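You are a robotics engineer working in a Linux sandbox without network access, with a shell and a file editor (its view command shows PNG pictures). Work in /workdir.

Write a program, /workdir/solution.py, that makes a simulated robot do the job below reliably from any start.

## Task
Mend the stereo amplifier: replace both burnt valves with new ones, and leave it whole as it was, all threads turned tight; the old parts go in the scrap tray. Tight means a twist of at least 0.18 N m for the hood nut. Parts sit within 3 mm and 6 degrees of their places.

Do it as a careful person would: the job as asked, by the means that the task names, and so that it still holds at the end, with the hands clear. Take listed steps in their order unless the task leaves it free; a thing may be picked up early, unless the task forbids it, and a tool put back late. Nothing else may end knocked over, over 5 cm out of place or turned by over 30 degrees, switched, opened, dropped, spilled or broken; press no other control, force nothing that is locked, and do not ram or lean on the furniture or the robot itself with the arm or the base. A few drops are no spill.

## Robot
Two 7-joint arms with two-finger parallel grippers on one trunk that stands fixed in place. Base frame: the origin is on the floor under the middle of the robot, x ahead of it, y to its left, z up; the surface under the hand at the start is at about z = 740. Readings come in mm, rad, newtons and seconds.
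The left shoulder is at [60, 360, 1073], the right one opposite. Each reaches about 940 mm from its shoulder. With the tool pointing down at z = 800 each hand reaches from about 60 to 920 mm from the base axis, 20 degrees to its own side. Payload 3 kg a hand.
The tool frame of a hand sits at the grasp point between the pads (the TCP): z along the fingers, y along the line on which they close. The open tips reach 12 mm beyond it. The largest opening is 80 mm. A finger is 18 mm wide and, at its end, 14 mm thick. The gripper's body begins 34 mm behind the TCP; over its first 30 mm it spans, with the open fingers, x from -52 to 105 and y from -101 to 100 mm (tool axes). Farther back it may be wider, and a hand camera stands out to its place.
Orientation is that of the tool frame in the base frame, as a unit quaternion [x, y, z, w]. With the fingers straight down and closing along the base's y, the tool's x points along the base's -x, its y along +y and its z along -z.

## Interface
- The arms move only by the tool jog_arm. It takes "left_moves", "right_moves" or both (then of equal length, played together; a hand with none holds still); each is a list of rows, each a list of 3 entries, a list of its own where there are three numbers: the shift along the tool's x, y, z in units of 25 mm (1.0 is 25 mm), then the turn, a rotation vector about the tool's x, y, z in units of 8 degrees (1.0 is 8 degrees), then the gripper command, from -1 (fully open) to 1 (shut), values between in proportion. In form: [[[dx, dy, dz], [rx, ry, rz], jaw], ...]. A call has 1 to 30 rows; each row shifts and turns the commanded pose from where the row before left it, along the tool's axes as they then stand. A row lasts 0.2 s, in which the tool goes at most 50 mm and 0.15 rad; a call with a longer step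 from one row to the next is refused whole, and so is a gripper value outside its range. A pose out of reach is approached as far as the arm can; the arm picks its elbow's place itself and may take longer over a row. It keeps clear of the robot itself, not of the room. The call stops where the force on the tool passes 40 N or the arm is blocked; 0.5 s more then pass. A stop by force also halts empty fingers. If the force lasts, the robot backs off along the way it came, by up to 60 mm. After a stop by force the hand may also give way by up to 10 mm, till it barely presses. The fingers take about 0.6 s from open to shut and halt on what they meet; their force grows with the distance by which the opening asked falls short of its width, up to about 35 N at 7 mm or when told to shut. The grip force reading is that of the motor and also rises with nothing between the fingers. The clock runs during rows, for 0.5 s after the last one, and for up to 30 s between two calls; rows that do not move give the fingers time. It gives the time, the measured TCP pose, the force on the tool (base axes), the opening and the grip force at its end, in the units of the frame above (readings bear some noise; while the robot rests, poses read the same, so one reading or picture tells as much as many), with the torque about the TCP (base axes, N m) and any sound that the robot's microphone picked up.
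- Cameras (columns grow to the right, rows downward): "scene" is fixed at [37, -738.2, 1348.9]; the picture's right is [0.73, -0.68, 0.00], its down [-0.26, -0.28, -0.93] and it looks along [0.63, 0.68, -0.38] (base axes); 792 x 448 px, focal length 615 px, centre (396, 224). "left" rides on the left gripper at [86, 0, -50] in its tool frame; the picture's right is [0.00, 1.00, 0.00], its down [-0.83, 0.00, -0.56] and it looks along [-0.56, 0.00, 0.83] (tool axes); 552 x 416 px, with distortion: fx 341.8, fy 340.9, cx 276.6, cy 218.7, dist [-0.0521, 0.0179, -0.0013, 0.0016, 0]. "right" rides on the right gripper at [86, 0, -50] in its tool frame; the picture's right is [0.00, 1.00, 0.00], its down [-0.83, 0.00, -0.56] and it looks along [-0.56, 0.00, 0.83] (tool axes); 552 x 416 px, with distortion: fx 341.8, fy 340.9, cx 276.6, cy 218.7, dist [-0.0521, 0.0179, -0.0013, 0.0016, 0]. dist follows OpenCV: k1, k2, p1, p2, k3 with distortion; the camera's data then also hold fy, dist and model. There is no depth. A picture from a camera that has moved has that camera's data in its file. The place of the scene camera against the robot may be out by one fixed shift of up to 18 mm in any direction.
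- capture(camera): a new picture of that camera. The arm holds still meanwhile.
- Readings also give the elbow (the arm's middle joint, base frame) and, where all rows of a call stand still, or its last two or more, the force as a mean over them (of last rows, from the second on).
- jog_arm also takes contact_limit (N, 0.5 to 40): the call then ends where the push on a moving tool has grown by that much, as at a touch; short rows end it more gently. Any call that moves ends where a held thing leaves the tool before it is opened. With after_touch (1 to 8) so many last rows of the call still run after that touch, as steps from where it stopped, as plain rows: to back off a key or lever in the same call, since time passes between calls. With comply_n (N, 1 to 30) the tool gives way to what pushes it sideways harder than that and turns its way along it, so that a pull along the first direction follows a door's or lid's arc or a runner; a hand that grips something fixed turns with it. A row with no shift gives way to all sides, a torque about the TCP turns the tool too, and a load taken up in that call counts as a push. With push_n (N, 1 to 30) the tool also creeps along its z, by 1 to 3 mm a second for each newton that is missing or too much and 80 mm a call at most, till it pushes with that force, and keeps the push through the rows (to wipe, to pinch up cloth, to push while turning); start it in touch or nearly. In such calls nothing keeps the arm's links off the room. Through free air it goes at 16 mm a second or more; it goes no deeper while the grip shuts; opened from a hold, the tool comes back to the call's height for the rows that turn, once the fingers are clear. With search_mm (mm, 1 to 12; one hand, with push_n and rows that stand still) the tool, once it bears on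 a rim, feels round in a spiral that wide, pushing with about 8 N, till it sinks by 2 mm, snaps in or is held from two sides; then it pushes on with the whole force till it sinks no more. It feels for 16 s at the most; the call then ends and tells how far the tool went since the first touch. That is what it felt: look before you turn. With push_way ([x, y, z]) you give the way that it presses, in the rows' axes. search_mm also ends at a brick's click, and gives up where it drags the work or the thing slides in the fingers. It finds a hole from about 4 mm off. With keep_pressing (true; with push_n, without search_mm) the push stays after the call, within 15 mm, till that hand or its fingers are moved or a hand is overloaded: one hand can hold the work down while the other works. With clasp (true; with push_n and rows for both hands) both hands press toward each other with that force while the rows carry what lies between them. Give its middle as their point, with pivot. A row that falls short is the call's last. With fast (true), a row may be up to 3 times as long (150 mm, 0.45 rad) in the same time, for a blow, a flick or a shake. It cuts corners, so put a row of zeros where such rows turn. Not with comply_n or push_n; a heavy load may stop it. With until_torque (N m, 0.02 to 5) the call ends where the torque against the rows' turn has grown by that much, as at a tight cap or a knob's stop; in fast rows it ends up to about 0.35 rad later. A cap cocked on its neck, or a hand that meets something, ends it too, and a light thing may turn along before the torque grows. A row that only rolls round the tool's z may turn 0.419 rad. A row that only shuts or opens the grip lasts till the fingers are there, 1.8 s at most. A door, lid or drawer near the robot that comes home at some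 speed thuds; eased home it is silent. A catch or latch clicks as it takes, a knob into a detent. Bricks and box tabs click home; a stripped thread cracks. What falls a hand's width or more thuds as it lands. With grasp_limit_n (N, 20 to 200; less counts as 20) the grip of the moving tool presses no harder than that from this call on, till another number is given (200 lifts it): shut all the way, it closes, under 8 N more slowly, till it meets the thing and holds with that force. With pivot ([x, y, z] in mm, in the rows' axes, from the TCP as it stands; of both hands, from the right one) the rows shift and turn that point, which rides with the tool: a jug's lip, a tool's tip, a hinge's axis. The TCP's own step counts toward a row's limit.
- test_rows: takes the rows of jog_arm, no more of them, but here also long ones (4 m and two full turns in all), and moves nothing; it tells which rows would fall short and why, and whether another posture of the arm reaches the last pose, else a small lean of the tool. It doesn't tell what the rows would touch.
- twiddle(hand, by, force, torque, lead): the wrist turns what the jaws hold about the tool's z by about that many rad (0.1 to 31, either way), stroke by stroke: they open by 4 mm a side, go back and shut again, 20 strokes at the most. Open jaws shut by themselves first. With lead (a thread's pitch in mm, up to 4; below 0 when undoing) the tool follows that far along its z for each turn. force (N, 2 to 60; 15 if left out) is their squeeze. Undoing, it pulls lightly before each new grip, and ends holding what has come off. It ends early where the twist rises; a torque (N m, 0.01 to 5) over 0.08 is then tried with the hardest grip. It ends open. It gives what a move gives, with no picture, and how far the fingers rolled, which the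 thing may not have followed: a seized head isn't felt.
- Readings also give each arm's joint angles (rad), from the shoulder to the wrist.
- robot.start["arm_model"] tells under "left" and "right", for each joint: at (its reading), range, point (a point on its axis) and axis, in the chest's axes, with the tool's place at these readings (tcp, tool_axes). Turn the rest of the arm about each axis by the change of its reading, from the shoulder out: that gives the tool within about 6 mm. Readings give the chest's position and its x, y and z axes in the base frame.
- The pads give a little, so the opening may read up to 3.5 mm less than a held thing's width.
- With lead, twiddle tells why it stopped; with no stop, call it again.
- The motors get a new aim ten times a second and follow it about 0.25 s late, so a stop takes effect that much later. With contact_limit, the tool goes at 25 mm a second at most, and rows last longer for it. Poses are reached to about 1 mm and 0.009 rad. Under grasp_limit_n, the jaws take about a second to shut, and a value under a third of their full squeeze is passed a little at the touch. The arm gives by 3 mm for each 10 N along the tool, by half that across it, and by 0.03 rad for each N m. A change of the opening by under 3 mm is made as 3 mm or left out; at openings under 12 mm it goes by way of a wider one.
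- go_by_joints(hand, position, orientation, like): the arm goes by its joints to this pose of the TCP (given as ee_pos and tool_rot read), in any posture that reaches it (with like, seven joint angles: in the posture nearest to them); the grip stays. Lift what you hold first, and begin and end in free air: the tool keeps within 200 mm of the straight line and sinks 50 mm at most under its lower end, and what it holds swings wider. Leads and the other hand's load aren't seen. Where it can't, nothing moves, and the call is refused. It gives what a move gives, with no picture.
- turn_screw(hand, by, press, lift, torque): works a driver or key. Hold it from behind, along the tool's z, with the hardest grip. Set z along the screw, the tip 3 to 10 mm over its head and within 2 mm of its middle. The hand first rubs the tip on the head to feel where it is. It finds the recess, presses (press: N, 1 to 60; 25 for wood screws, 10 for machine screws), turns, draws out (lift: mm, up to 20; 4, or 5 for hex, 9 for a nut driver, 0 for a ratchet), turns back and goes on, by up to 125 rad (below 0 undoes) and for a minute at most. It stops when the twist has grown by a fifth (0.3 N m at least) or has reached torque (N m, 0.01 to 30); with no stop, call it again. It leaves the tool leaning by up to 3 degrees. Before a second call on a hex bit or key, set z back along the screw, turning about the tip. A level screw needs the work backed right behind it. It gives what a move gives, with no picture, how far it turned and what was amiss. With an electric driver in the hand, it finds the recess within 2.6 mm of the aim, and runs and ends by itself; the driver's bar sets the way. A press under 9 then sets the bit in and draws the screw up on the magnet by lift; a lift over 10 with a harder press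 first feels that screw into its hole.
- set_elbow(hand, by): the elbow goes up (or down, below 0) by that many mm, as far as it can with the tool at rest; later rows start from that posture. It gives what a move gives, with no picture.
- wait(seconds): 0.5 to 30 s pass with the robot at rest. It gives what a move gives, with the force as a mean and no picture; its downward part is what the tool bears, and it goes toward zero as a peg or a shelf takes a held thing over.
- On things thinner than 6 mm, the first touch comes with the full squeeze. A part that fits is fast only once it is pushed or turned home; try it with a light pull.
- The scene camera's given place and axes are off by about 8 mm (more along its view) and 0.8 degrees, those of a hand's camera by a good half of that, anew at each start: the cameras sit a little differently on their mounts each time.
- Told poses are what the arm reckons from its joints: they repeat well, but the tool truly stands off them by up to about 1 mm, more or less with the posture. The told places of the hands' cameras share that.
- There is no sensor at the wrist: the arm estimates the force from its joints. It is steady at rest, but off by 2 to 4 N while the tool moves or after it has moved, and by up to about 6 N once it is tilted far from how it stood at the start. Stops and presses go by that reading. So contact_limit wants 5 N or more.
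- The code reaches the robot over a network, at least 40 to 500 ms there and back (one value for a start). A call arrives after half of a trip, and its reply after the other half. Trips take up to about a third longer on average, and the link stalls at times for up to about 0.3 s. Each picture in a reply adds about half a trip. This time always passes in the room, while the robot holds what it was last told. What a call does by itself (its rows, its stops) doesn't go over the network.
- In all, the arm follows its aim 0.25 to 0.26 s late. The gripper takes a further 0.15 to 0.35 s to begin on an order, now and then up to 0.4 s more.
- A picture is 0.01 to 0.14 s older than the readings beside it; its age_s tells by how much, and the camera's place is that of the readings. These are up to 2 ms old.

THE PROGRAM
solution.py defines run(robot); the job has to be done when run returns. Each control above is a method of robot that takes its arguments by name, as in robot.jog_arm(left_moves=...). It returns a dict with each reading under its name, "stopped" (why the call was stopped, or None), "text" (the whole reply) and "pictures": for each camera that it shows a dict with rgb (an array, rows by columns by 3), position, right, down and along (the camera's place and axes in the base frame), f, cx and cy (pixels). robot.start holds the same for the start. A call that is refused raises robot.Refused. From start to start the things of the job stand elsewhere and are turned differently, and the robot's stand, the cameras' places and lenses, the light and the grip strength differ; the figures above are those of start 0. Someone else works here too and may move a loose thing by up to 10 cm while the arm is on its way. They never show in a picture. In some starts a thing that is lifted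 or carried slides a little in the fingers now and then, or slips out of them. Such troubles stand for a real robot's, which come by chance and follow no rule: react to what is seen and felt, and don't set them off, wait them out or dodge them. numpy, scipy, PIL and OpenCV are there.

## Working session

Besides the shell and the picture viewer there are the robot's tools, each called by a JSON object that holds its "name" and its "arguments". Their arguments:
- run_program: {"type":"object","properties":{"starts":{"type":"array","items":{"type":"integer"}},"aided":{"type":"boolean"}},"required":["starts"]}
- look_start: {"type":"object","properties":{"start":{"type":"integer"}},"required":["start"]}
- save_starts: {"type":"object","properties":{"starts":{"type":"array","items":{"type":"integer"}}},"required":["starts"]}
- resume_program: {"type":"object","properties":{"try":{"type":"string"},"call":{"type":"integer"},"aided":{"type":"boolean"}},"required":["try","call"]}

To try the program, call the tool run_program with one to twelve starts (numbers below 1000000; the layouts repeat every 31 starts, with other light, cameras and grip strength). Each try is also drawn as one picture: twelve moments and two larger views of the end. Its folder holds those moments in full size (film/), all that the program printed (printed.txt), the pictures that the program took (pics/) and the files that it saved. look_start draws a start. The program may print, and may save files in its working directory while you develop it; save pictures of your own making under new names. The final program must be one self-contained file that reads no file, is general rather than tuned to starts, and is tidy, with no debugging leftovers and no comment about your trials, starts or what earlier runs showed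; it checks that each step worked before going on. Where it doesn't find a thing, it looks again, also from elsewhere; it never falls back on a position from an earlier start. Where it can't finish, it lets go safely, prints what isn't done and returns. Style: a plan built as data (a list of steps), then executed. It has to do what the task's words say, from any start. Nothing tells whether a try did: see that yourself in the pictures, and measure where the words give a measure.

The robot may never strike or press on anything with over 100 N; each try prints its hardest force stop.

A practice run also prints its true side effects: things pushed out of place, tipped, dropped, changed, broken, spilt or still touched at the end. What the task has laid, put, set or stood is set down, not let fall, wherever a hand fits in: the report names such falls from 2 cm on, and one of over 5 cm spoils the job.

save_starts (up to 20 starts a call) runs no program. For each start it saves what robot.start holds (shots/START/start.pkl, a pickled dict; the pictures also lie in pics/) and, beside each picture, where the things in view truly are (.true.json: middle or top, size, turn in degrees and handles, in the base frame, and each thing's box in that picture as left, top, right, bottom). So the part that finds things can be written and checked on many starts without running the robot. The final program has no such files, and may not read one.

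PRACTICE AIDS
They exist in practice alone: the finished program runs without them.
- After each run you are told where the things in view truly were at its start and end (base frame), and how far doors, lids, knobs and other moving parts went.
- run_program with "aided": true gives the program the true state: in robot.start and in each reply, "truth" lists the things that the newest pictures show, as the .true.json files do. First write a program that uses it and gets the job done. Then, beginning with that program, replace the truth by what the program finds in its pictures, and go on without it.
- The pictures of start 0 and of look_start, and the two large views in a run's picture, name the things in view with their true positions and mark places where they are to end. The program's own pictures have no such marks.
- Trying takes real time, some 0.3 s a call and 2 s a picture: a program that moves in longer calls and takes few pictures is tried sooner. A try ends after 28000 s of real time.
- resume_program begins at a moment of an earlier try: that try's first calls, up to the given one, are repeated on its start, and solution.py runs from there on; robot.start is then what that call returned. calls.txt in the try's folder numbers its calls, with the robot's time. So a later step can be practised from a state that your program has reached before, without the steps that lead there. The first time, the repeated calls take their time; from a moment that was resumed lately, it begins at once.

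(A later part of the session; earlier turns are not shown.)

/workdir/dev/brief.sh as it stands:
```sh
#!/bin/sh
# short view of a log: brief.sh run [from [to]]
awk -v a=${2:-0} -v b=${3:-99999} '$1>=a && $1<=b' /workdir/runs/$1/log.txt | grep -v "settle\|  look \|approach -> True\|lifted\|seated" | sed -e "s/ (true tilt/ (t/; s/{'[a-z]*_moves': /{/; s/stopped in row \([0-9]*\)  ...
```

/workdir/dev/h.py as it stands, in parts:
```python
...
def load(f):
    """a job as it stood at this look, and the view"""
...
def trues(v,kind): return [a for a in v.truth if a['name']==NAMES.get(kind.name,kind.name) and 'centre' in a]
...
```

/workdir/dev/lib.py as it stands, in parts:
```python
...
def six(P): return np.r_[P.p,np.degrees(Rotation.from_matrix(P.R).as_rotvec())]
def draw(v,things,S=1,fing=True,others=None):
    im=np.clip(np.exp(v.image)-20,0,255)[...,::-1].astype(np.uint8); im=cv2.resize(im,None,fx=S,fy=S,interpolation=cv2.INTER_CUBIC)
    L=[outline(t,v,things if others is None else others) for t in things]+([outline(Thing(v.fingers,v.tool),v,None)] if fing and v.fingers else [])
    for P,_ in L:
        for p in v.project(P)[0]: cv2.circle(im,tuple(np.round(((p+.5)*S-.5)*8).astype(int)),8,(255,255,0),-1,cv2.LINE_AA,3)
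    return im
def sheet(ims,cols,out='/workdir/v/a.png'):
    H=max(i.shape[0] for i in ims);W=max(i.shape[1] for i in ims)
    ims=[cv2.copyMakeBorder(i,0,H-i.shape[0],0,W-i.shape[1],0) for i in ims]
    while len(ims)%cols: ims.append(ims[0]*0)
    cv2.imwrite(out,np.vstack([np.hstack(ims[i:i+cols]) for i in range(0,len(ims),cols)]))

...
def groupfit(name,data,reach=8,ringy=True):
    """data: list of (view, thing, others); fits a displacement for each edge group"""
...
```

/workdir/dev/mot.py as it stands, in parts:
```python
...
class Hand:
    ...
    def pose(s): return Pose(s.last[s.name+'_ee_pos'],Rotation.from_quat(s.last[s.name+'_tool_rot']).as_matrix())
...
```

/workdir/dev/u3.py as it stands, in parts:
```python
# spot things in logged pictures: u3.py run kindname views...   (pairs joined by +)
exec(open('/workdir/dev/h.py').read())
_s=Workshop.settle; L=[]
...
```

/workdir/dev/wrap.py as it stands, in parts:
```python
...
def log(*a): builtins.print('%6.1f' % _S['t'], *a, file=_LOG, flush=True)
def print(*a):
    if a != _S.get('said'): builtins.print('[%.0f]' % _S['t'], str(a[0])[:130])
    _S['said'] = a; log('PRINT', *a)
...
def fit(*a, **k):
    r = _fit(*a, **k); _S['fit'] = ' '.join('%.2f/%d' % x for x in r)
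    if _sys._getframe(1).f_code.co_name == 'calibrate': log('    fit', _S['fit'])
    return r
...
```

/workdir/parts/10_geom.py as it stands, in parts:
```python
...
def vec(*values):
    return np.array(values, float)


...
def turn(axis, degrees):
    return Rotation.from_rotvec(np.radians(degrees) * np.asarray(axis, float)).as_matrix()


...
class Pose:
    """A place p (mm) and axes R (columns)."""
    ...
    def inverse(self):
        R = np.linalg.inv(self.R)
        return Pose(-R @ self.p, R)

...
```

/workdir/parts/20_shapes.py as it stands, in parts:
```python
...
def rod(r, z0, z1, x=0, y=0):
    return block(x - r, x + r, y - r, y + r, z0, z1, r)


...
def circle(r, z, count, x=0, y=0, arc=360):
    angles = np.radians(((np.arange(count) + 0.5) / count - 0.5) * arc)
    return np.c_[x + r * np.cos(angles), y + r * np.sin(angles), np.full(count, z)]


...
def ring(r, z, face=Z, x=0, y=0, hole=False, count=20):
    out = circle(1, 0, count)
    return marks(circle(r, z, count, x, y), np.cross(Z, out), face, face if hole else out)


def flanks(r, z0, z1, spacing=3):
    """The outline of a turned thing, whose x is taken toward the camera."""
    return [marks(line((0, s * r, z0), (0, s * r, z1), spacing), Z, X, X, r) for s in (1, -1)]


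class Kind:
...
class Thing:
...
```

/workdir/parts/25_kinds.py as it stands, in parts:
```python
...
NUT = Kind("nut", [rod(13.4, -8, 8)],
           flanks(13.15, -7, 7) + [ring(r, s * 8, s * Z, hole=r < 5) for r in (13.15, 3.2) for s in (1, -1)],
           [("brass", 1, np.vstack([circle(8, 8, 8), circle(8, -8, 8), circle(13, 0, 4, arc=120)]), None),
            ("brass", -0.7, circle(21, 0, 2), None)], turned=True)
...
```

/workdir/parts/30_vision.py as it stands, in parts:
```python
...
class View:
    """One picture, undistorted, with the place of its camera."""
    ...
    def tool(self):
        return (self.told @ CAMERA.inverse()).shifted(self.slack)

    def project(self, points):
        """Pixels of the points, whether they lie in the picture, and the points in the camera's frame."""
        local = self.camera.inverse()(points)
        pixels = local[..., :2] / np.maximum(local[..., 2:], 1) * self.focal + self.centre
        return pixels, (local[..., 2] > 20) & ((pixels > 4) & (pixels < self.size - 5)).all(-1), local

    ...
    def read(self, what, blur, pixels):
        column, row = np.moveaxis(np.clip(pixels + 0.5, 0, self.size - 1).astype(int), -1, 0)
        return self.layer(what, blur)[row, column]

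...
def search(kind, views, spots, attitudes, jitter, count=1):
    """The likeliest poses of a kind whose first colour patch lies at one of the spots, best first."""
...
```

```bash
cd /workdir; W=200 dev/brief.sh 020_start0 380 | head -90; cat dev/lib.py
```

```text
 410.9 seen amplifier [780.1 53.2 817.6] tilt 0.0 yaw -0.1 ERR [-1.9 1.2 0.6] (t 0 yaw -90.0) moved 1.5 mm 0.0 deg
 410.9 seen burnt valve [752.1 11.2 833.3] tilt 0.0 dir 83 ERR [-1.9 1.2 -0.7] (t 0 yaw -90.0) moved 1.3 mm 0.0 deg
 415.4 #120 jog_arm {10, 'contact_limit': 8} [753.1 12.6 848.4] F [-0.2 0. 0. ] w 50.2 | None | 
 418.9 #122 jog_arm {6} [753.1 12.4 903.9] F [ 1.3 0.3 -0.6] w 28.1 | None | pop 
 418.9 hover right [ 777.4 -216.8 771.4] cost 2.8
 423.1 seen burnt valve [ 776.9 -216.2 862.4] tilt 77.7 dir 90 ERR [-1.1 -0.2 0.4] (t 78 yaw -142.0) moved 3.3 mm 0.2 deg
 423.1 seen tray [ 777.8 -228.1 767.2] tilt 0.0 yaw -0.1 ERR [-1.2 -0.1 2.2] (t 0 yaw -90.0) moved 0.8 mm 0.0 deg
 424.5 hover -> [ 0.6 -0.6 -1.7] 0.1 deg
 429.3 #129 jog_arm {12, 'contact_limit': 5} [ 778.5 -201.5 775.2] F [2.4 2.8 1.4] w 28.1 | @12 TOUCH
 430.1 release burnt valve [ 777.5 -216.5 774.5] tilt 77.8 dir 90 ERR [-1.5 -0.5 0.5] (t 78 yaw -142.0) w 28.1
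 433.1 review [ 777.8 -228.1 769.7]
 441.6 seen tray [ 778.1 -227.9 767.1] tilt 0.0 yaw -0.1 ERR [-0.9 0.1 2.1] (t 0 yaw -90.0) moved 0.4 mm 0.0 deg
 441.6 sight 1.08 burnt valve [ 778.1 -214.8 768.5] tilt 92.0 dir 91 ERR [-0.9 -0.8 1.5] (t 92 yaw 170.0)
 441.6 seen burnt valve [ 778.1 -214.8 768.5] tilt 92.0 dir 91 ERR [-0.9 -0.8 1.5] (t 92 yaw 170.0) moved 6.2 mm 14.2 deg
 441.6 STEP put the left burnt valve in the scrap tray #140
 441.6 approach right burnt valve [752.2 95.2 834.6] tilt 0.0 dir 83 ERR [-1.8 1.2 0.6] (t 0 yaw -90.0) lean 30 cost 1.1 [-2. 0. 25.5]
 464.7 seen amplifier [780.4 51.4 818.1] tilt 0.0 yaw -0.2 ERR [-1.6 -0.6 1.1] (t 0 yaw -90.0) moved 1.9 mm 0.1 deg
 464.7 seen burnt valve [752.8 93.3 835.1] tilt 0.0 dir 89 ERR [-1.2 -0.7 1.1] (t 0 yaw -90.0) moved 0.3 mm 0.0 deg
 469.1 #147 jog_arm {10, 'contact_limit': 8} [751.3 95.4 860.4] F [1.3 1.2 0.7] w 33.1 | None | 
 472.1 #149 jog_arm {6} [751.4 95.2 915.7] F [ 1.7 0.8 -1. ] w 27.7 | None | pop 
 472.1 hover right [ 742. -250.1 787.4] cost 5.2
 479.6 seen burnt valve [ 743.1 -249.3 875.9] tilt 50.2 dir 90 ERR [-0.9 -0.3 -0.1] (t 48 yaw 9.0) moved 2.2 mm 0.2 deg
 479.6 seen tray [ 777.5 -228.5 767.2] tilt 0.0 yaw -0.1 ERR [-1.5 -0.5 2.2] (t 0 yaw -90.0) moved 0.8 mm 0.0 deg
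 481.1 hover -> [-0.3 -1.4 2.4] 0.2 deg
 486.2 #156 jog_arm {12, 'contact_limit': 5} [ 742.6 -231.9 803.8] F [ 1.6 -0.3 0.9] w 27.7 | @12 TOUCH
 487.0 release burnt valve [ 741.7 -250.9 783.7] tilt 50.0 dir 90 ERR [-1.3 0.1 -0.3] (t 48 yaw 10.0) w 27.7
 490.0 review [ 777.5 -228.5 769.7]
 498.2 seen tray [ 778.1 -228. 766.7] tilt 0.0 yaw -0.1 ERR [-0.9 0. 1.7] (t 0 yaw -90.0) moved 0.9 mm 0.1 deg
 498.2 sight 1.04 burnt valve [ 739.2 -232.9 768.4] tilt 92.0 dir 94 ERR [-0.8 -0.9 1.4] (t 92 yaw 3.0)
 498.2 seen burnt valve [ 739.2 -232.9 768.4] tilt 92.0 dir 94 ERR [-0.8 -0.9 1.4] (t 92 yaw 3.0) moved 23.7 mm 42.2 deg
 498.2 seen burnt valve [ 778.1 -215. 768.5] tilt 92.0 dir 90 ERR [-0.9 -1. 1.5] (t 92 yaw 170.0) moved 0.2 mm 0.2 deg
 498.2 STEP plug a new valve into the right socket #167
 498.2 approach left new valve [814.2 354.4 764. ] tilt 92.0 dir 82 ERR [-1.8 -0.6 0. ] (t 92 yaw 1.0) lean -90 cost 0.9 [ 4. 0. 22.]
 523.1 seen new valve [814.9 356.1 765.7] tilt 92.0 dir 81 ERR [-1.1 1.1 1.7] (t 92 yaw 1.0) moved 2.5 mm 1.4 deg
 527.7 #176 jog_arm {10, 'contact_limit': 8} [818.4 377.9 768.5] F [-1.5 1.8 3.1] w 49.8 | None | 
 530.9 hover left [ 687.7 -106.7 765.3] cost 6.8
 539.8 NOT SEEN new valve [ 688. -106.7 795.7] tilt 92.4 dir 160 ERR [-2. -0.7 1.7] (t 92 yaw 79.0) moved 0.0 mm 0.0 deg
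 541.1 hover -> [-0.2 0.1 -0.3] 0.3 deg
 544.9 #186 jog_arm {12, 'contact_limit': 5} [667.2 -99.1 768.3] F [0. 1.4 2.9] w 27.7 | @12 TOUCH
 545.7 release new valve [ 688.2 -106.8 765.4] tilt 92.0 dir 160 ERR [-1.8 -0.8 2.4] (t 92 yaw 78.0) w 27.7
 549.7 seen new valve [ 686.2 -108. 765.3] tilt 92.0 dir 161 ERR [-2.8 -1. 2.3] (t 92 yaw 81.0) moved 2.3 mm 0.9 deg
 549.7 approach right new valve [ 686.2 -108. 765.3] tilt 92.0 dir 161 ERR [-2.8 -1. 2.3] (t 92 yaw 81.0) lean 45 cost 2.0 [-2.8 0. 16.8]
 566.0 seen new valve [ 687.6 -108.2 765.2] tilt 92.0 dir 161 ERR [-1.4 -1.2 2.2] (t 92 yaw 81.0) moved 1.4 mm 0.0 deg
 570.5 #200 jog_arm {10, 'contact_limit': 8} [ 673.5 -101.2 767.7] F [ 0.9 2. -0.8] w 49.8 | None | 
 574.0 hover right [752.3 9.4 835.1] cost 2.3
 580.7 seen new valve [752.5 10.2 864.9] tilt 1.1 dir -80 ERR [-1.5 -1.8 1.9] (t 0 yaw -65.0) moved 0.7 mm 0.9 deg
 580.7 seen amplifier [780.6 51.3 818.3] tilt 0.0 yaw 0.1 ERR [-1.4 -0.7 1.3] (t 0 yaw -90.0) moved 0.3 mm 0.2 deg
 582.1 hover -> [ 0.7 -0.6 -0.6] 1.2 deg
 583.5 #208 jog_arm {4, 'contact_limit': 6} [755. 7.6 867. ] F [-0.7 0.2 -0.9] w 27.7 | None | 
 587.7 #209 jog_arm {5, 'push_n': 22, 'search_mm': 4} [755.1 6.6 851.8] F [-1.9 -1.6 0.4] w 27.7 | @5 it sank and bears again, or is held from two sides | snap 
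 587.7 release new valve [753. 8.5 835.8] tilt 1.2 dir -53 ERR [-1. -1.5 1.8] (t 0 yaw -66.0) w 27.7
 591.9 seen new valve [753. 9.1 834.4] tilt 0.2 dir -40 ERR [-1. -0.9 0.4] (t 0 yaw -66.0) moved 1.6 mm 1.0 deg
 591.9 STEP plug a new valve into the left socket #213
 591.9 approach left new valve [846.3 251.9 764.3] tilt 92.0 dir -142 ERR [-0.7 -1.1 0.3] (t 92 yaw 138.0) lean 75 cost 0.7 [ -3.9 0. -19. ]
 611.5 seen new valve [846.1 252.2 764.8] tilt 92.0 dir -142 ERR [-0.9 -0.8 0.8] (t 92 yaw 138.0) moved 0.6 mm 0.8 deg
 616.0 #222 jog_arm {10, 'contact_limit': 8} [860.9 264. 768.7] F [0. 0.7 2.6] w 53.6 | None | 
 619.8 hover left [832.3 421.2 765.3] cost 4.3
 623.1 seen new valve [832. 421.8 795.1] tilt 92.0 dir -100 ERR [-1. -0.2 1.1] (t 92 yaw 179.0) moved 1.4 mm 0.4 deg
 624.4 hover -> [ 1.2 -0.8 -0.3] 0.4 deg
 628.2 #231 jog_arm {12, 'contact_limit': 5} [837.7 438.7 769.2] F [-1.3 0.8 2.5] w 30.8 | @12 TOUCH
 629.0 release new valve [833.3 421.4 765.5] tilt 92.0 dir -100 ERR [-1.7 -0.6 1.5] (t 92 yaw 179.0) w 30.8
 633.0 seen new valve [833.3 421.1 764.7] tilt 92.0 dir -100 ERR [-1.7 -0.9 1.7] (t 92 yaw -180.0) moved 0.8 mm 0.6 deg
 633.0 approach left new valve [833.3 421.1 764.7] tilt 92.0 dir -100 ERR [-1.7 -0.9 1.7] (t 92 yaw -180.0) lean 45 cost 1.2 [-2.8 0. 16.8]
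 638.7 seen new valve [833.1 420.2 765.1] tilt 92.0 dir -100 ERR [-1.9 -1.8 2.1] (t 92 yaw -180.0) moved 1.0 mm 0.3 deg
 643.3 #243 jog_arm {10, 'contact_limit': 8} [830.6 404.1 767. ] F [-1.2 -1.3 0.8] w 49.8 | None | 
 646.3 hover left [752.5 93.3 835.3] cost 1.8
 651.8 seen new valve [749.6 92.6 863.2] tilt 0.3 dir -56 ERR [-1.4 -0.4 1.2] (t 0 yaw 115.0) moved 2.1 mm 0.7 deg
 651.8 seen amplifier [780.4 51. 817.9] tilt 0.0 yaw -0.2 ERR [-1.6 -1. 0.9] (t 0 yaw -90.0) moved 0.5 mm 0.3 deg
 653.2 hover -> [ 0.9 1.7 -0.1] 0.6 deg
 654.6 #251 jog_arm {4, 'contact_limit': 6} [752.9 97.9 867.1] F [-1.7 -1.1 2.3] w 27.7 | None | 
 658.1 #252 jog_arm {5, 'push_n': 22, 'search_mm': 4} [752.3 98.5 852.2] F [-2.5 0.5 1.5] w 27.7 | @5 it sank and bears again, or is held from two sides | snap 
 658.1 release new valve [752.5 94. 835.2] tilt 0.1 dir 49 ERR [-1.5 -0. 1.2] (t 0 yaw 115.0) w 27.7
 662.1 seen new valve [752.6 93.8 834.3] tilt 1.7 dir 84 ERR [-1.4 -0.2 0.3] (t 0 yaw 115.0) moved 0.9 mm 1.6 deg
 662.1 STEP put the hood back on #256
 662.1 approach left hood [687.2 293.8 759.7] tilt 0.4 yaw -0.3 ERR [-0.8 -0.2 1.7] (t 0 yaw -90.0) lean 0 cost 1.0 [ 0. 0. -7.]
 667.1 seen hood [686.8 293.9 759.7] tilt 0.0 yaw -0.3 ERR [-1.2 -0.1 1.7] (t 0 yaw -90.0) moved 0.4 mm 0.3 deg
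 671.7 #263 jog_arm {10, 'contact_limit': 8} [686.8 294.2 762.7] F [-2.2 1.6 2.1] w 65.7 | None | 
 675.2 hover left [752.4 51.1 873.9] cost 2.4
 680.6 seen hood [751.1 52.1 887.8] tilt 0.4 yaw -0.0 ERR [-0.9 -0.9 1.8] (t 0 yaw -90.0) moved 1.0 mm 0.2 deg
 680.6 seen amplifier [780.5 51.8 818.3] tilt 0.0 yaw -0.1 ERR [-1.5 -0.2 1.3] (t 0 yaw -90.0) moved 0.9 mm 0.1 deg
 682.1 hover -> [1.1 1.2 0. ] 0.2 deg
 684.9 #271 jog_arm {9, 'contact_limit': 5} [754.1 51.2 866.9] F [-0.5 0.4 2.3] w 43.7 | @9 TOUCH
 684.9 release hood [753.2 50.8 863.7] tilt 0.2 yaw 0.1 ERR [-0.8 -0.2 1.7] (t 0 yaw -90.0) w 43.7
 689.3 seen hood [752.7 50.7 863.6] tilt 0.1 yaw -0.2 ERR [-1.3 -0.3 1.6] (t 0 yaw -90.0) moved 0.5 mm 0.4 deg
 689.3 STEP screw the hood nut on tight #275
 689.3 approach left nut [687.5 422. 757.7] tilt 0.0 dir 128 ERR [-1.5 -1. 1.7] (t 0 yaw 27.0) lean 0 cost 0.0 [0. 0. 7.5]
 696.4 seen nut [687.2 422.1 757.8] tilt 0.0 dir 128 ERR [-1.8 -0.9 1.8] (t 0 yaw 27.0) moved 0.3 mm 0.0 deg
 701.0 #282 jog_arm {10, 'contact_limit': 8} [687.6 421.6 765.4] F [-0.9 -0.7 2.4] w 47.9 | None | 
 704.5 hover left [752.5 51.9 888.3] cost 0.0
 706.9 #286 jog_arm {19} [704.1 325.9 918.4] F [-1.1 0.5 1.4] w 0.0 | @9 the held thing left the tool | thud 
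import glob,pickle,time,json,sys,os
for f in sorted(glob.glob('/workdir/parts/*.py')): exec(compile(open(f).read().replace('        self.low = (self.solids','        self.groups = list(edges); self.low = (self.solids'),f,'exec'))
np.set_printoptions(precision=2, suppress=True, linewidth=170)
def angle_between(a,b): return np.degrees(np.arccos(np.clip(np.dot(unit(a), unit(b)), -1, 1)))
def level(x,y,z,yaw): return Pose((x,y,z),turn(Z,yaw))
def along(p,axis): return swung(Pose(),p,unit(axis))
def loadv(f,mount=Pose()):
    d=pickle.load(open(f,'rb')); p=d['pic']; r=d['read']
    h=min(('left','right'),key=lambda h:np.linalg.norm(np.array(r.get(h+'_ee_pos',(1e4,0,0)))-p['position']))
    v=View(p,mount,r.get(h+'_width',80.0)); v.truth=r.get('truth'); v.name=f; return v
def truths(s):
    T={}
    for c in ('scene','left','right'):
        for t in json.load(open(f'/workdir/shots/{s%31}/pics/000_{c}.true.json'))['things']: T[(t['name'],tuple(t.get('centre',t.get('top'))))]=t
    return list(T.values())
def trueamp(s):
    t=[t for t in truths(s) if t['name']=='hood nut'][0]; return level(*t['centre'][:2],748,t['yaw']+90)
def world(s):
    A=trueamp(s); T=lambda k,*p:Thing(k,A@Pose(p))
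    return dict(amp=T(AMP,0,0,0),hood=T(HOOD,0,0,125),nut=T(NUT,0,0,133),b0=T(BURNT,0,-42,86),b1=T(BURNT,0,42,86),bench=T(BENCH,55,0,0),wall=T(SIDE_WALL,55,0,0),back=T(BACK,55,0,0),tray=T(TRAY,25,-280,0),holder=T(HOLDER,15,260,0))
def six(P): return np.r_[P.p,np.degrees(Rotation.from_matrix(P.R).as_rotvec())]
def draw(v,things,S=1,fing=True,others=None):
    im=np.clip(np.exp(v.image)-20,0,255)[...,::-1].astype(np.uint8); im=cv2.resize(im,None,fx=S,fy=S,interpolation=cv2.INTER_CUBIC)
    L=[outline(t,v,things if others is None else others) for t in things]+([outline(Thing(v.fingers,v.tool),v,None)] if fing and v.fingers else [])
    for P,_ in L:
        for p in v.project(P)[0]: cv2.circle(im,tuple(np.round(((p+.5)*S-.5)*8).astype(int)),8,(255,255,0),-1,cv2.LINE_AA,3)
    return im
def sheet(ims,cols,out='/workdir/v/a.png'):
    H=max(i.shape[0] for i in ims);W=max(i.shape[1] for i in ims)
    ims=[cv2.copyMakeBorder(i,0,H-i.shape[0],0,W-i.shape[1],0) for i in ims]
    while len(ims)%cols: ims.append(ims[0]*0)
    cv2.imwrite(out,np.vstack([np.hstack(ims[i:i+cols]) for i in range(0,len(ims),cols)]))

SETS=[(14,31,'r'),(14,31,'l'),(14,32,'r'),(14,32,'l'),(14,49,'r')]+[(15,s,h) for s in(39,45,60,58) for h in 'rl']
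def views(r,s,h,mount=Pose()): return [loadv(f,mount) for f in sorted(glob.glob(f'/workdir/runs/{r:03d}_start{s}/{h}[0-9]*.pkl'),key=lambda f:(len(f),f))]
def calibrated():
    C=pickle.load(open('/workdir/v/cal.pkl','rb')); out={}
    for k in SETS:
        V=views(*k)
        for v,(p,R,sl) in zip(V,C[k]): v.mount=Pose(p,R); v.slack=sl
        out[k]=V
    return out
def groupfit(name,data,reach=8,ringy=True):
    """data: list of (view, thing, others); fits a displacement for each edge group"""
    n=len(data[0][1].kind.groups)
    for g in range(n):
        Js,Os,Ss=[],[],[]
        for v,t,others in data:
            E=t.kind.groups[g]; k=Kind('g',t.kind.solids,[E],turned=t.kind.turned)
            P,T=outline(Thing(k,t.pose),v,others)
            if not len(P): continue
            px,_,loc=v.project(P); N=v.across(loc,T); flat=N*v.focal/loc[:,2:]
            pull=np.c_[flat,-np.sum(flat*loc[:,:2],1)/loc[:,2]]@v.camera.R.T@t.pose.R
            L=t.pose.inverse()(P); c=np.zeros(3) if t.kind.turned else E[:,:3].mean(0); rad=unit((L-c)*(1,1,0)+1e-9)
            isring=np.ptp(E[:,3:6],axis=0).max()>0.5 or t.kind.turned
            Js.append(np.c_[pull*((0,0,1) if t.kind.turned else 1),np.sum(pull*rad,1)*isring]); o,s=v.steps(px,N,reach); Os.append(o); Ss.append(s)
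        if not Js: continue
        J,O,S=map(np.concatenate,(Js,Os,Ss)); x=np.zeros(4)
        for blur in np.geomspace(reach/2,.7,25):
            l=S*np.exp(-.5*((O-(J@x)[:,None])/blur)**2); w=l.sum(1)/(l.sum(1)+.25); tg=(l*O).sum(1)/(l.sum(1)+1e-9)
            H=J.T@(w[:,None]*J)+np.eye(4)*w.sum()*.003; x=np.linalg.solve(H,J.T@(w*tg))
        sup=(S*(abs(O-(J@x)[:,None])<1.2)).max(1).mean(); E=data[0][1].kind.groups[g]
        print(name,g,'at',E[:,:3].mean(0).round(1),'d',x,'n',len(J),'sup %.2f'%sup)
class Fake:
    def __init__(s,n): s.start=pickle.load(open(f'/workdir/shots/{n%31}/start.pkl','rb'))
def desc(p):
    if not p: return 'none'
    g=p.pick.grasp.tool; lean=np.degrees(np.arctan2(g.axis[0],-g.axis[2])); back=-g.p[0]/g.axis[0] if abs(g.axis[0])>.01 else 0
    q=p.hand.chain.solve([p.pick.tool,p.place.tool])[0]
    return f'{p.hand.name[0]} {p.cost:.1f} (pick {p.pick.cost:.1f}) lean {lean:.0f} z {(g.p+back*g.axis)[2]:.0f} back {back:.0f} side {np.degrees(np.arcsin(p.pick.tool.R[2,1])):.0f} q567 {q[0,4:].round(1)} {q[1,4:].round(1)}'
def idle(h): return Thing(IDLE_ARM,Pose((380,-h.side*400,1080),DOWN))
def bestp(ps): return min([p for p in ps if p],key=lambda p:p.cost,default=None)
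```

```bash
cd /workdir; W=200 dev/brief.sh 020_start0 706 | head -40; cat > dev/w1.py <<'E'
exec(open('/workdir/dev/h.py').read())
ims=[]
for pat,ns in (('020_start0',range(36,60)),('020_start8',(14,15,16,17,49,50))):
  for n in ns:
    f=f'/workdir/runs/{pat}/v{n:03d}.pkl'
    if not os.path.exists(f): continue
    J,v=load(f); c=trues(v,NUT)
    if not c: continue
    px,ok,loc=v.project(vec(*c[0]['centre']))
    if not ok: continue
    im=np.clip(np.exp(v.image)-20,0,255)[...,::-1].astype(np.uint8)
    r=int(22*v.focal[0]/loc[2]); x,y=px.astype(int); im=cv2.copyMakeBorder(im,99,99,99,99,0)[y+99-r:y+99+r,x+99-r:x+99+r]
    im=cv2.resize(im,(200,200),interpolation=cv2.INTER_CUBIC); cv2.putText(im,f"{n} t{c[0]['tilt']} d{loc[2]:.0f}",(2,14),0,.5,(255,255,0)); ims.append(im)
sheet(ims,6)
E
python dev/w1.py
```

```text
 706.9 #286 jog_arm {19} [704.1 325.9 918.4] F [-1.1 0.5 1.4] w 0.0 | @9 the held thing left the tool | thud 
 706.9 PRINT While trying to screw the hood nut on tight: the nut slipped out of the fingers.
 706.9 recover
 708.2 FIND nut [703.7 326.4 910.6] tilt 0.3 dir -87 ERR [ -91.3 -204.6 162.6] (t 180 yaw -127.0)
 716.1 sight 0.00 nut none
 724.1 sight 0.70 nut [793.5 530.5 743.6] tilt 3.5 dir 76 ERR [-1.5 -0.5 -4.4] (t 180 yaw -127.0)
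 738.0 sight 0.96 nut [793.8 530. 747.8] tilt 4.4 dir 148 ERR [-1.2 -1. -0.2] (t 180 yaw -127.0)
 738.0 seen nut [793.8 530. 747.8] tilt 4.4 dir 148 ERR [-1.2 -1. -0.2] (t 180 yaw -127.0) 
 738.0 approach left nut [793.8 530. 747.8] tilt 4.4 dir 148 ERR [-1.2 -1. -0.2] (t 180 yaw -127.0) lean 20 cost 5.5 [-3.8 0. 10.3]
 750.8 seen nut [793.6 531.4 747.5] tilt 4.5 dir 85 ERR [-1.4 0.4 -0.5] (t 180 yaw -127.0) moved 1.4 mm 4.7 deg
 750.8 approach -> False
 750.8 PRINT While trying to screw the hood nut on tight: no grip on the nut was found.
 750.8 recover
 750.8 PRINT While trying to screw the hood nut on tight: no grip on the nut was found.
 750.8 recover
 750.8 PRINT While trying to screw the hood nut on tight: no grip on the nut was found.
 750.8 recover
 750.8 PRINT While trying to screw the hood nut on tight: no grip on the nut was found.
 750.8 STEP let go and take the hands clear #317
 750.8 recover
 757.8 PRINT Not done: screw the hood nut on tight; take the hands clear.
```

View /workdir/v/a.png

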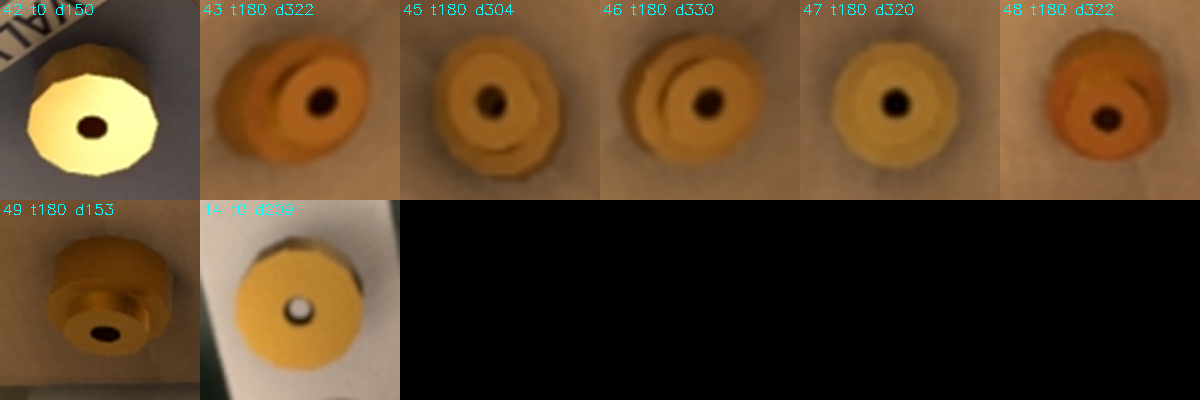

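```bash
cd /workdir; cat > dev/w2.py <<'E'
exec(open('/workdir/dev/h.py').read())
def nut(z1=-3,r2=8.5):
    return Kind("nut", [rod(13.4, z1, 8),rod(r2,-8,z1)],
           flanks(13.15, z1+1, 7) + flanks(r2,-7.5,z1-.5,2)+[ring(13.15,8),ring(13.15,z1,-Z),ring(r2,-8,-Z),ring(3.2,8,hole=True),ring(3.2,-8,-Z,hole=True)],
           [("brass", 1, np.vstack([circle(8, 8, 8), circle(8, -8, 8), circle(13, 0, 4, arc=120)]), None)], turned=True)
D=[]
for n in (43,45,46,47,48,49):
    J,v=load(f'/workdir/runs/020_start0/v{n:03d}.pkl'); D.append(v)
c=vec(*trues(v,NUT)[0]['centre']); print(trues(v,NUT))
for z1 in (-1,-2,-3,-4):
  for r2 in (7.5,8,8.5,9):
    K=nut(z1,r2); out=[]
    for v in D:
        t=Thing(K,Pose(c+(-1.3,0,0),turn(Y,180))); s=fit([v],[([t],Pose(t.pose.p),vec(2,2,.5,0,0,0))],[],5)[0]; out.append(s[0])
    print(z1,r2,np.round(out,2),np.mean(out).round(3))
K=nut(-2,8);data=[];ims=[]
for v in D:
    t=Thing(K,Pose(c+(-1.3,0,0),turn(Y,180))); fit([v],[([t],Pose(t.pose.p),vec(2,2,.5,0,0,0))],[],5); data.append((v,t,[t]))
    px,ok,loc=v.project(t.pose.p); S=6; im=draw(v,[t],S,False); r=int(22*v.focal[0]/loc[2]*S); x,y=(px*S).astype(int)
    ims.append(cv2.resize(cv2.copyMakeBorder(im,400,400,400,400,0)[y+400-r:y+400+r,x+400-r:x+400+r],(300,300)))
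groupfit('nut',data,4); sheet(ims,3)
E
python dev/w2.py
```

```text
[{'name': 'hood nut', 'centre': [795.0, 531.0, 748.0], 'size': [27.0, 27.0, 16.0], 'yaw': -127.0, 'tilt': 180, 'foot_top_z': [740.0, 756.0]}]
-1 7.5 [0.65 0.61 0.65 0.61 0.67 0.56] 0.625
-1 8 [0.77 0.82 0.78 0.72 0.78 0.6 ] 0.745
-1 8.5 [0.84 0.85 0.8  0.73 0.8  0.73] 0.79
-1 9 [0.9  0.86 0.8  0.72 0.85 0.77] 0.818
-2 7.5 [0.67 0.64 0.67 0.61 0.7  0.62] 0.651
-2 8 [0.8  0.81 0.79 0.72 0.8  0.63] 0.758
-2 8.5 [0.84 0.86 0.8  0.72 0.81 0.76] 0.799
-2 9 [0.89 0.87 0.8  0.72 0.85 0.79] 0.822
-3 7.5 [0.67 0.64 0.69 0.61 0.7  0.61] 0.654
-3 8 [0.83 0.78 0.79 0.72 0.8  0.64] 0.761
-3 8.5 [0.84 0.85 0.8  0.72 0.8  0.82] 0.807
-3 9 [0.88 0.86 0.8  0.72 0.83 0.84] 0.821
-4 7.5 [0.66 0.64 0.72 0.61 0.73 0.58] 0.657
-4 8 [0.83 0.78 0.79 0.72 0.8  0.62] 0.757
-4 8.5 [0.84 0.85 0.8  0.72 0.82 0.76] 0.799
-4 9 [0.84 0.86 0.8  0.72 0.83 0.78] 0.805
nut 0 at [ 0.  13.2  3. ] d [ 0.    0.   -0.01 -0.28] n 15 sup 0.86
nut 1 at [  0.  -13.2   3. ] d [ 0.    0.    0.03 -0.11] n 15 sup 0.84
nut 2 at [ 0.  8. -5.] d [0.   0.   0.02 0.93] n 10 sup 0.91
nut 3 at [ 0. -8. -5.] d [0.   0.   0.01 0.5 ] n 10 sup 0.61
nut 4 at [ 0. -0.  8.] d [ 0.    0.    0.3  -0.14] n 38 sup 0.98
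nut 5 at [ 0. -0. -2.] d [ 0.    0.   -0.84 -0.03] n 116 sup 0.80
nut 6 at [-0. -0. -8.] d [0.   0.   0.15 0.92] n 120 sup 0.64
nut 8 at [ 0. -0. -8.] d [ 0.    0.    0.06 -0.41] n 120 sup 1.00
```

View /workdir/v/a.png

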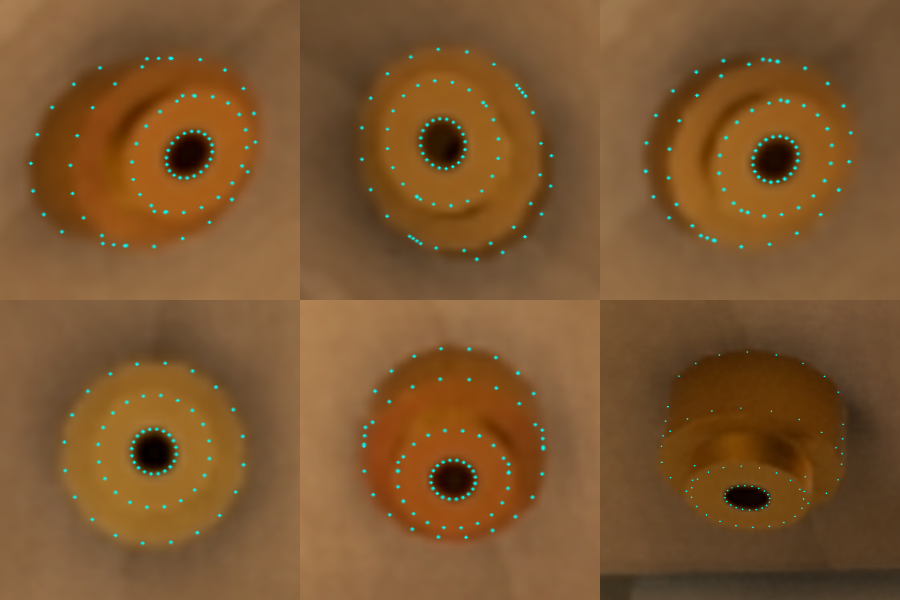

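```bash
cd /workdir; cat > dev/w3.py <<'E'
exec(open('/workdir/dev/h.py').read())
for r in ('020_start0','020_start20','020_start8'):
    s=pickle.load(open(f'/workdir/runs/{r}/start.pkl','rb'))
    for h in ('left','right'):
        v=View(s['pictures'][h]); P=Pose(s[h+'_ee_pos'],Rotation.from_quat(s[h+'_tool_rot']).as_matrix())
        print(r,h,six(P.inverse()@v.tool),s[h+'_tool_rot'],s['pictures'][h]['position'])
E
python dev/w3.py; grep -n "look 5[3-6] " -B3 -A6 runs/020_start20/log.txt | cut -c1-200 | head -70; tail -5 runs/020_start20/calls.txt; ls runs/020_start20/pics | head
```

```text
020_start0 left [ 1.49 -0.53 -0.57  0.02 -0.01  0.  ] [0.0, 1.0, 0.0, 0.0] [ 516.1  334.  1129.4]
020_start0 right [ 0.41  0.53 -0.64 -0.    0.01 -0.02] [0.0, 1.0, 0.0, 0.0] [ 563.4 -170.7 1159.1]
020_start20 left [-1.27 -0.32 -0.47  0.13  0.14  0.01] [0.0, 1.0, 0.0, -0.001] [ 400.9  230.2 1209.8]
020_start20 right [-0.02 -1.06 -0.34  0.19  0.2   0.04] [-0.001, 1.0, 0.0, 0.0] [ 390.4 -225.9 1144. ]
020_start8 left [-1.04 -0.54 -0.77 -0.01 -0.06 -0.01] [-0.002, 1.0, -0.001, -0.001] [ 491.7  304.1 1202.8]
020_start8 right [ 0.78 -0.41  0.11  0.01 -0.03 -0.07] [0.0, 1.0, 0.0, 0.0] [ 521.6 -196.5 1177.8]
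346- 761.2     settle 0.20 0.20/332 c 0.23 amplifier [862.1   2.  816.7] tilt 0.0 yaw 0.0 ERR [80.1 -0.  -0.3] (true tilt 0 yaw -90.0)
347- 761.2     settle 0.13 0.13/426 c 0.10 amplifier [822.   53.3 815.4] tilt 0.0 yaw -89.8 ERR [40.  51.3 -1.6] (true tilt 0 yaw -90.0)
348- 761.2    sight 0.59 amplifier [782.1   1.9 816.5] tilt 0.0 yaw -0.0 ERR [ 0.1 -0.1 -0.5] (true tilt 0 yaw -90.0)
349: 768.1   look 53 left #320 [836.9  41.2 977.1] axis [ 24  -9 -97] w 43.8 q [ 0.5  1.  -0.2  0.9  0.1  1.  -0. ]
350: 771.4   look 54 left #324 [857.6  77.3 977.8] axis [ 20 -17 -97] w 43.8 q [ 0.3  1.1 -0.1  0.7  0.2  1.1 -0.4]
351- 771.4     settle 0.66 0.68/180 c 0.81 amplifier [782.4   1.8 816.4] tilt 0.0 yaw 0.0 ERR [ 0.4 -0.2 -0.6] (true tilt 0 yaw -90.0)
352- 771.4     settle 0.17 0.18/159 c 0.92 amplifier [774.2 -77.2 814. ] tilt 0.0 yaw -10.9 ERR [ -7.8 -79.2  -3. ] (true tilt 0 yaw -90.0)
353- 771.4     settle 0.20 0.20/168 c 0.81 amplifier [ 781.2 -104.5  817.8] tilt 0.0 yaw -2.7 ERR [  -0.8 -106.5    0.8] (true tilt 0 yaw -90.0)
354- 771.4     settle 0.14 0.15/152 c 0.77 amplifier [ 770.4 -109.4  817.2] tilt 0.0 yaw -18.3 ERR [ -11.6 -111.4    0.2] (true tilt 0 yaw -90.0)
355- 771.4    sight 0.87 amplifier [782.4   1.8 816.4] tilt 0.0 yaw 0.0 ERR [ 0.4 -0.2 -0.6] (true tilt 0 yaw -90.0)
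356- 771.4    seen amplifier [782.4   1.8 816.4] tilt 0.0 yaw 0.0 ERR [ 0.4 -0.2 -0.6] (true tilt 0 yaw -90.0) 
357- 775.1  hover left [686.9 368.1 768.2] cost 2.5
358: 781.3   look 55 left #329 [689.3 368.2 790.7] axis [   0   -1 -100] w 43.8 q [ 0.4  0.7 -0.4  1.9  0.4  0.6  0.5]
359- 781.3     settle 0.17 0.17/68 c 0.37 hood [687.9 368.1 788.3] tilt 0.6 yaw 135.3 ERR [-1.1  1.1  0.3] (true tilt 0 yaw 45.0)
360- 781.3     settle 0.12 0.12/78 c 0.98 hood [691.2 371.3 788.6] tilt 52.3 yaw 134.9 ERR [2.2 4.3 0.6] (true tilt 0 yaw 45.0)
361- 781.3     settle 0.14 0.14/81 c 0.96 hood [697.7 376.7 778.4] tilt 37.6 yaw 135.0 ERR [ 8.7  9.7 -9.6] (true tilt 0 yaw 45.0)
362- 781.3    NOT SEEN hood [688.2 368.5 787.8] tilt 0.2 yaw 134.9 ERR [-0.8  1.5 -0.2] (true tilt 0 yaw 45.0) moved 0.0 mm 0.0 deg
363- 782.8   hover -> [0. 0. 0.] 0.0 deg
364- 786.7    #332 jog_arm {'left_moves': 12, 'contact_limit': 5} [689.4 367.9 761.5] F [ 0.8 -1.3  0.4] w 43.8 q [ 0.4  0.8 -0.4  1.8  0.5  0.6  0.5] | stopped in row 12 (left hand): the force on the
365- 787.6   release hood [688.2 368.6 759.2] tilt 0.2 yaw 134.9 ERR [-0.8  1.6  0.2] (true tilt 0 yaw 45.0) w 43.8
366: 791.9   look 56 left #337 [689.5 368.1 816.6] axis [   0   -1 -100] w 59.8 q [ 0.4  0.7 -0.4  1.9  0.4  0.7  0.5]
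367- 791.9     settle 0.81 0.82/144 c 0.48 hood [689.7 366.9 758.1] tilt 0.5 yaw 135.6 ERR [-0.3 -0.1  0.1] (true tilt 0 yaw 46.0)
368- 791.9     settle 0.81 0.82/144 c 0.48 hood [689.7 367.  758.1] tilt 0.5 yaw 135.6 ERR [-0.3 -0.   0.1] (true tilt 0 yaw 46.0)
369- 791.9     settle 0.15 0.16/143 c 0.75 hood [697.2 356.6 757.2] tilt 2.7 yaw 118.7 ERR [  7.2 -10.4  -0.8] (true tilt 0 yaw 46.0)
370- 791.9    seen hood [689.7 366.9 758.1] tilt 0.5 yaw 135.6 ERR [-0.3 -0.1  0.1] (true tilt 0 yaw 46.0) moved 2.5 mm 1.0 deg
371- 791.9  approach left hood [689.7 366.9 758.1] tilt 0.5 yaw 135.6 ERR [-0.3 -0.1  0.1] (true tilt 0 yaw 46.0) lean 0 cost 0.7 [ 0.  0. -7.]
372- 796.4   look 57 left #342 [689.7 367.5 816.6] axis [   0   -1 -100] w 65.9 q [ 0.4  0.7 -0.4  1.9  0.4  0.7  0.5]
577 1166.7 s jog_arm
578 1166.9 s capture
579 1171.4 s jog_arm
580 1171.9 s test_rows
581 1176.5 s jog_arm
000_left.json
000_left.png
000_right.json
000_right.png
000_scene.json
000_scene.png
009_left.json
009_left.png
014_left.json
014_left.png
```

```bash
cd /workdir; cat > dev/w3.py <<'E'
exec(open('/workdir/dev/h.py').read())
import re
for r in ('020_start20','020_start8'):
    D={'left':[], 'right':[]}
    for l in open(f'/workdir/runs/{r}/log.txt'):
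        m=re.search(r'look (\d+) (\w+) #\d+ \[([^\]]*)\]',l)
        if m:
            J,v=load(f'/workdir/runs/{r}/v{int(m[1]):03d}.pkl'); p=np.array(m[3].split(),float)
            D[m[2]].append(np.r_[v.tool.p-p,(v.tool.p-p)@v.tool.R])
    for h,d in D.items(): d=np.array(d); print(r,h,len(d),'mean',d.mean(0),'sd',d.std(0))
print(np.array(D['left'])[:14])
E
python dev/w3.py; cat runs/020_start20/pics/009_left.json
```

```text
020_start20 left 77 mean [ 1.14 -0.63  0.61 -0.44  0.32 -0.47] sd [0.18 0.16 0.24 0.91 0.84 0.34]
020_start20 right 31 mean [-0.21 -0.66  0.42  0.35  0.02 -0.34] sd [0.17 0.17 0.18 0.4  0.54 0.22]
020_start8 left 35 mean [ 1.05 -0.43  0.42 -0.58  0.61 -0.37] sd [0.17 0.18 0.16 0.52 0.62 0.24]
020_start8 right 21 mean [ 0.01 -0.76 -0.11  1.13  0.12  0.32] sd [0.8  0.57 0.29 0.27 0.36 0.19]
[[ 1.23 -0.14  0.83 -1.22 -0.15 -0.83]
 [ 0.96 -0.32  0.37 -0.05  1.   -0.39]
 [ 0.93 -0.18  0.25  0.97 -0.16  0.  ]
 [ 0.83 -0.65  0.2   0.86  0.66  0.02]
 [ 1.11 -0.44  0.31 -0.53  1.02 -0.46]
 [ 0.99 -0.23  0.42 -0.85 -0.23 -0.66]
 [ 1.   -0.4   0.4  -0.1   1.06 -0.44]
 [ 0.92 -0.47  0.5  -0.7   0.77 -0.5 ]
 [ 1.   -0.5   0.11 -0.75  0.83 -0.11]
 [ 1.17 -0.51  0.22 -0.79  1.   -0.22]
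 [ 1.15 -0.69  0.16 -0.97  0.93 -0.16]
 [ 1.34 -0.36  0.29 -1.04  0.92 -0.28]
 [ 1.22 -0.66  0.67 -1.24  0.65 -0.65]
 [ 1.14 -0.59  0.4  -0.59  1.14 -0.4 ]]
{"position": [641.5, 1.3, 1051.8], "right": [0.0003, 1.0, -0.0018], "down": [0.829, 0.0008, 0.5593], "along": [0.5593, -0.0017, -0.829], "f": 341.8, "cx": 276.6, "cy": 218.7, "fy": 340.9, "dist": [-0.0521, 0.0179, -0.0013, 0.0016, 0], "model": "radial", "age_s": 0.054}
```

```bash
cd /workdir; cat > dev/w3.py <<'E'
exec(open('/workdir/dev/h.py').read())
import re
for r in ('020_start20','020_start8','020_start0','020_start4','020_start18','020_start26'):
    D={'left':[], 'right':[]}
    for l in open(f'/workdir/runs/{r}/log.txt'):
        m=re.search(r'look (\d+) (\w+) #\d+ \[([^\]]*)\]',l)
        if m:
            J,v=load(f'/workdir/runs/{r}/v{int(m[1]):03d}.pkl'); p=np.array(m[3].split(),float)
            D[m[2]].append((v.tool.p-p,v.tool.R,v.slack,v.mount.p))
    for h,d in D.items():
        A=np.vstack([np.c_[np.eye(3),a[1]] for a in d]); b=np.concatenate([a[0] for a in d]); x=np.linalg.lstsq(A,b,rcond=None)[0]
        print(r,h,len(d),'base',x[:3],'tool',x[3:],'res %.2f'%(A@x-b).std(),'bias',d[-1][2],'mount',d[-1][3])
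E
python dev/w3.py
```

```text
020_start20 left 77 base [ 1.12 -0.62  0.54] tool [-0.06  0.03 -0.07] res 0.19 bias [0. 0. 0.] mount [ 2.19 -0.04 -0.08]
020_start20 right 31 base [-0.24 -0.67  0.64] tool [-0.04 -0.02  0.23] res 0.17 bias [ 1.15 -0.05 -1.44] mount [ 1.95  0.12 -8.43]
020_start8 left 35 base [ 0.96 -0.42  0.49] tool [-0.07  0.12  0.08] res 0.16 bias [0. 0. 0.] mount [-3.35  2.41 -9.48]
020_start8 right 21 base [ 0.07 -0.4   0.31] tool [0.95 0.15 0.6 ] res 0.16 bias [ 0.5   1.32 -0.32] mount [0.34 5.74 3.44]
020_start0 left 33 base [-1.39 -0.56  0.69] tool [-0.11 -0.04 -0.01] res 0.15 bias [0. 0. 0.] mount [ 1.61 -0.06 -5.84]
020_start0 right 16 base [-0.38  0.51  0.78] tool [-0.11 -0.04  0.07] res 0.15 bias [-0.78 -1.56  0.  ] mount [-0.12  1.73 -0.94]
020_start4 left 8 base [-0.93  0.57  0.41] tool [-0.17 -0.07 -0.01] res 0.12 bias [ 1.76  0.02 -1.  ] mount [0.18 1.81 1.08]
020_start4 right 36 base [0.09 0.46 0.65] tool [-0.1  -0.1   0.12] res 0.16 bias [0. 0. 0.] mount [-1.43 -1.8   5.29]
020_start18 left 5 base [ 1.   -0.54  0.3 ] tool [-0.06  0.01 -0.08] res 0.13 bias [-0.88  0.6   0.44] mount [ 2.8  -2.34  1.54]
020_start18 right 40 base [-0.07 -0.54  0.81] tool [-1.05  0.05  1.69] res 0.17 bias [0. 0. 0.] mount [ -0.08  -4.21 -10.98]
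020_start26 left 28 base [-1.06  0.09  0.58] tool [-0.09  0.06  0.16] res 0.15 bias [0. 0. 0.] mount [-0.18  3.28 -3.21]
020_start26 right 16 base [-0.08  0.48  0.53] tool [-0.01  0.06 -0.02] res 0.14 bias [-0.78 -0.31  0.92] mount [ 0.82 -3.34  6.  ]
```

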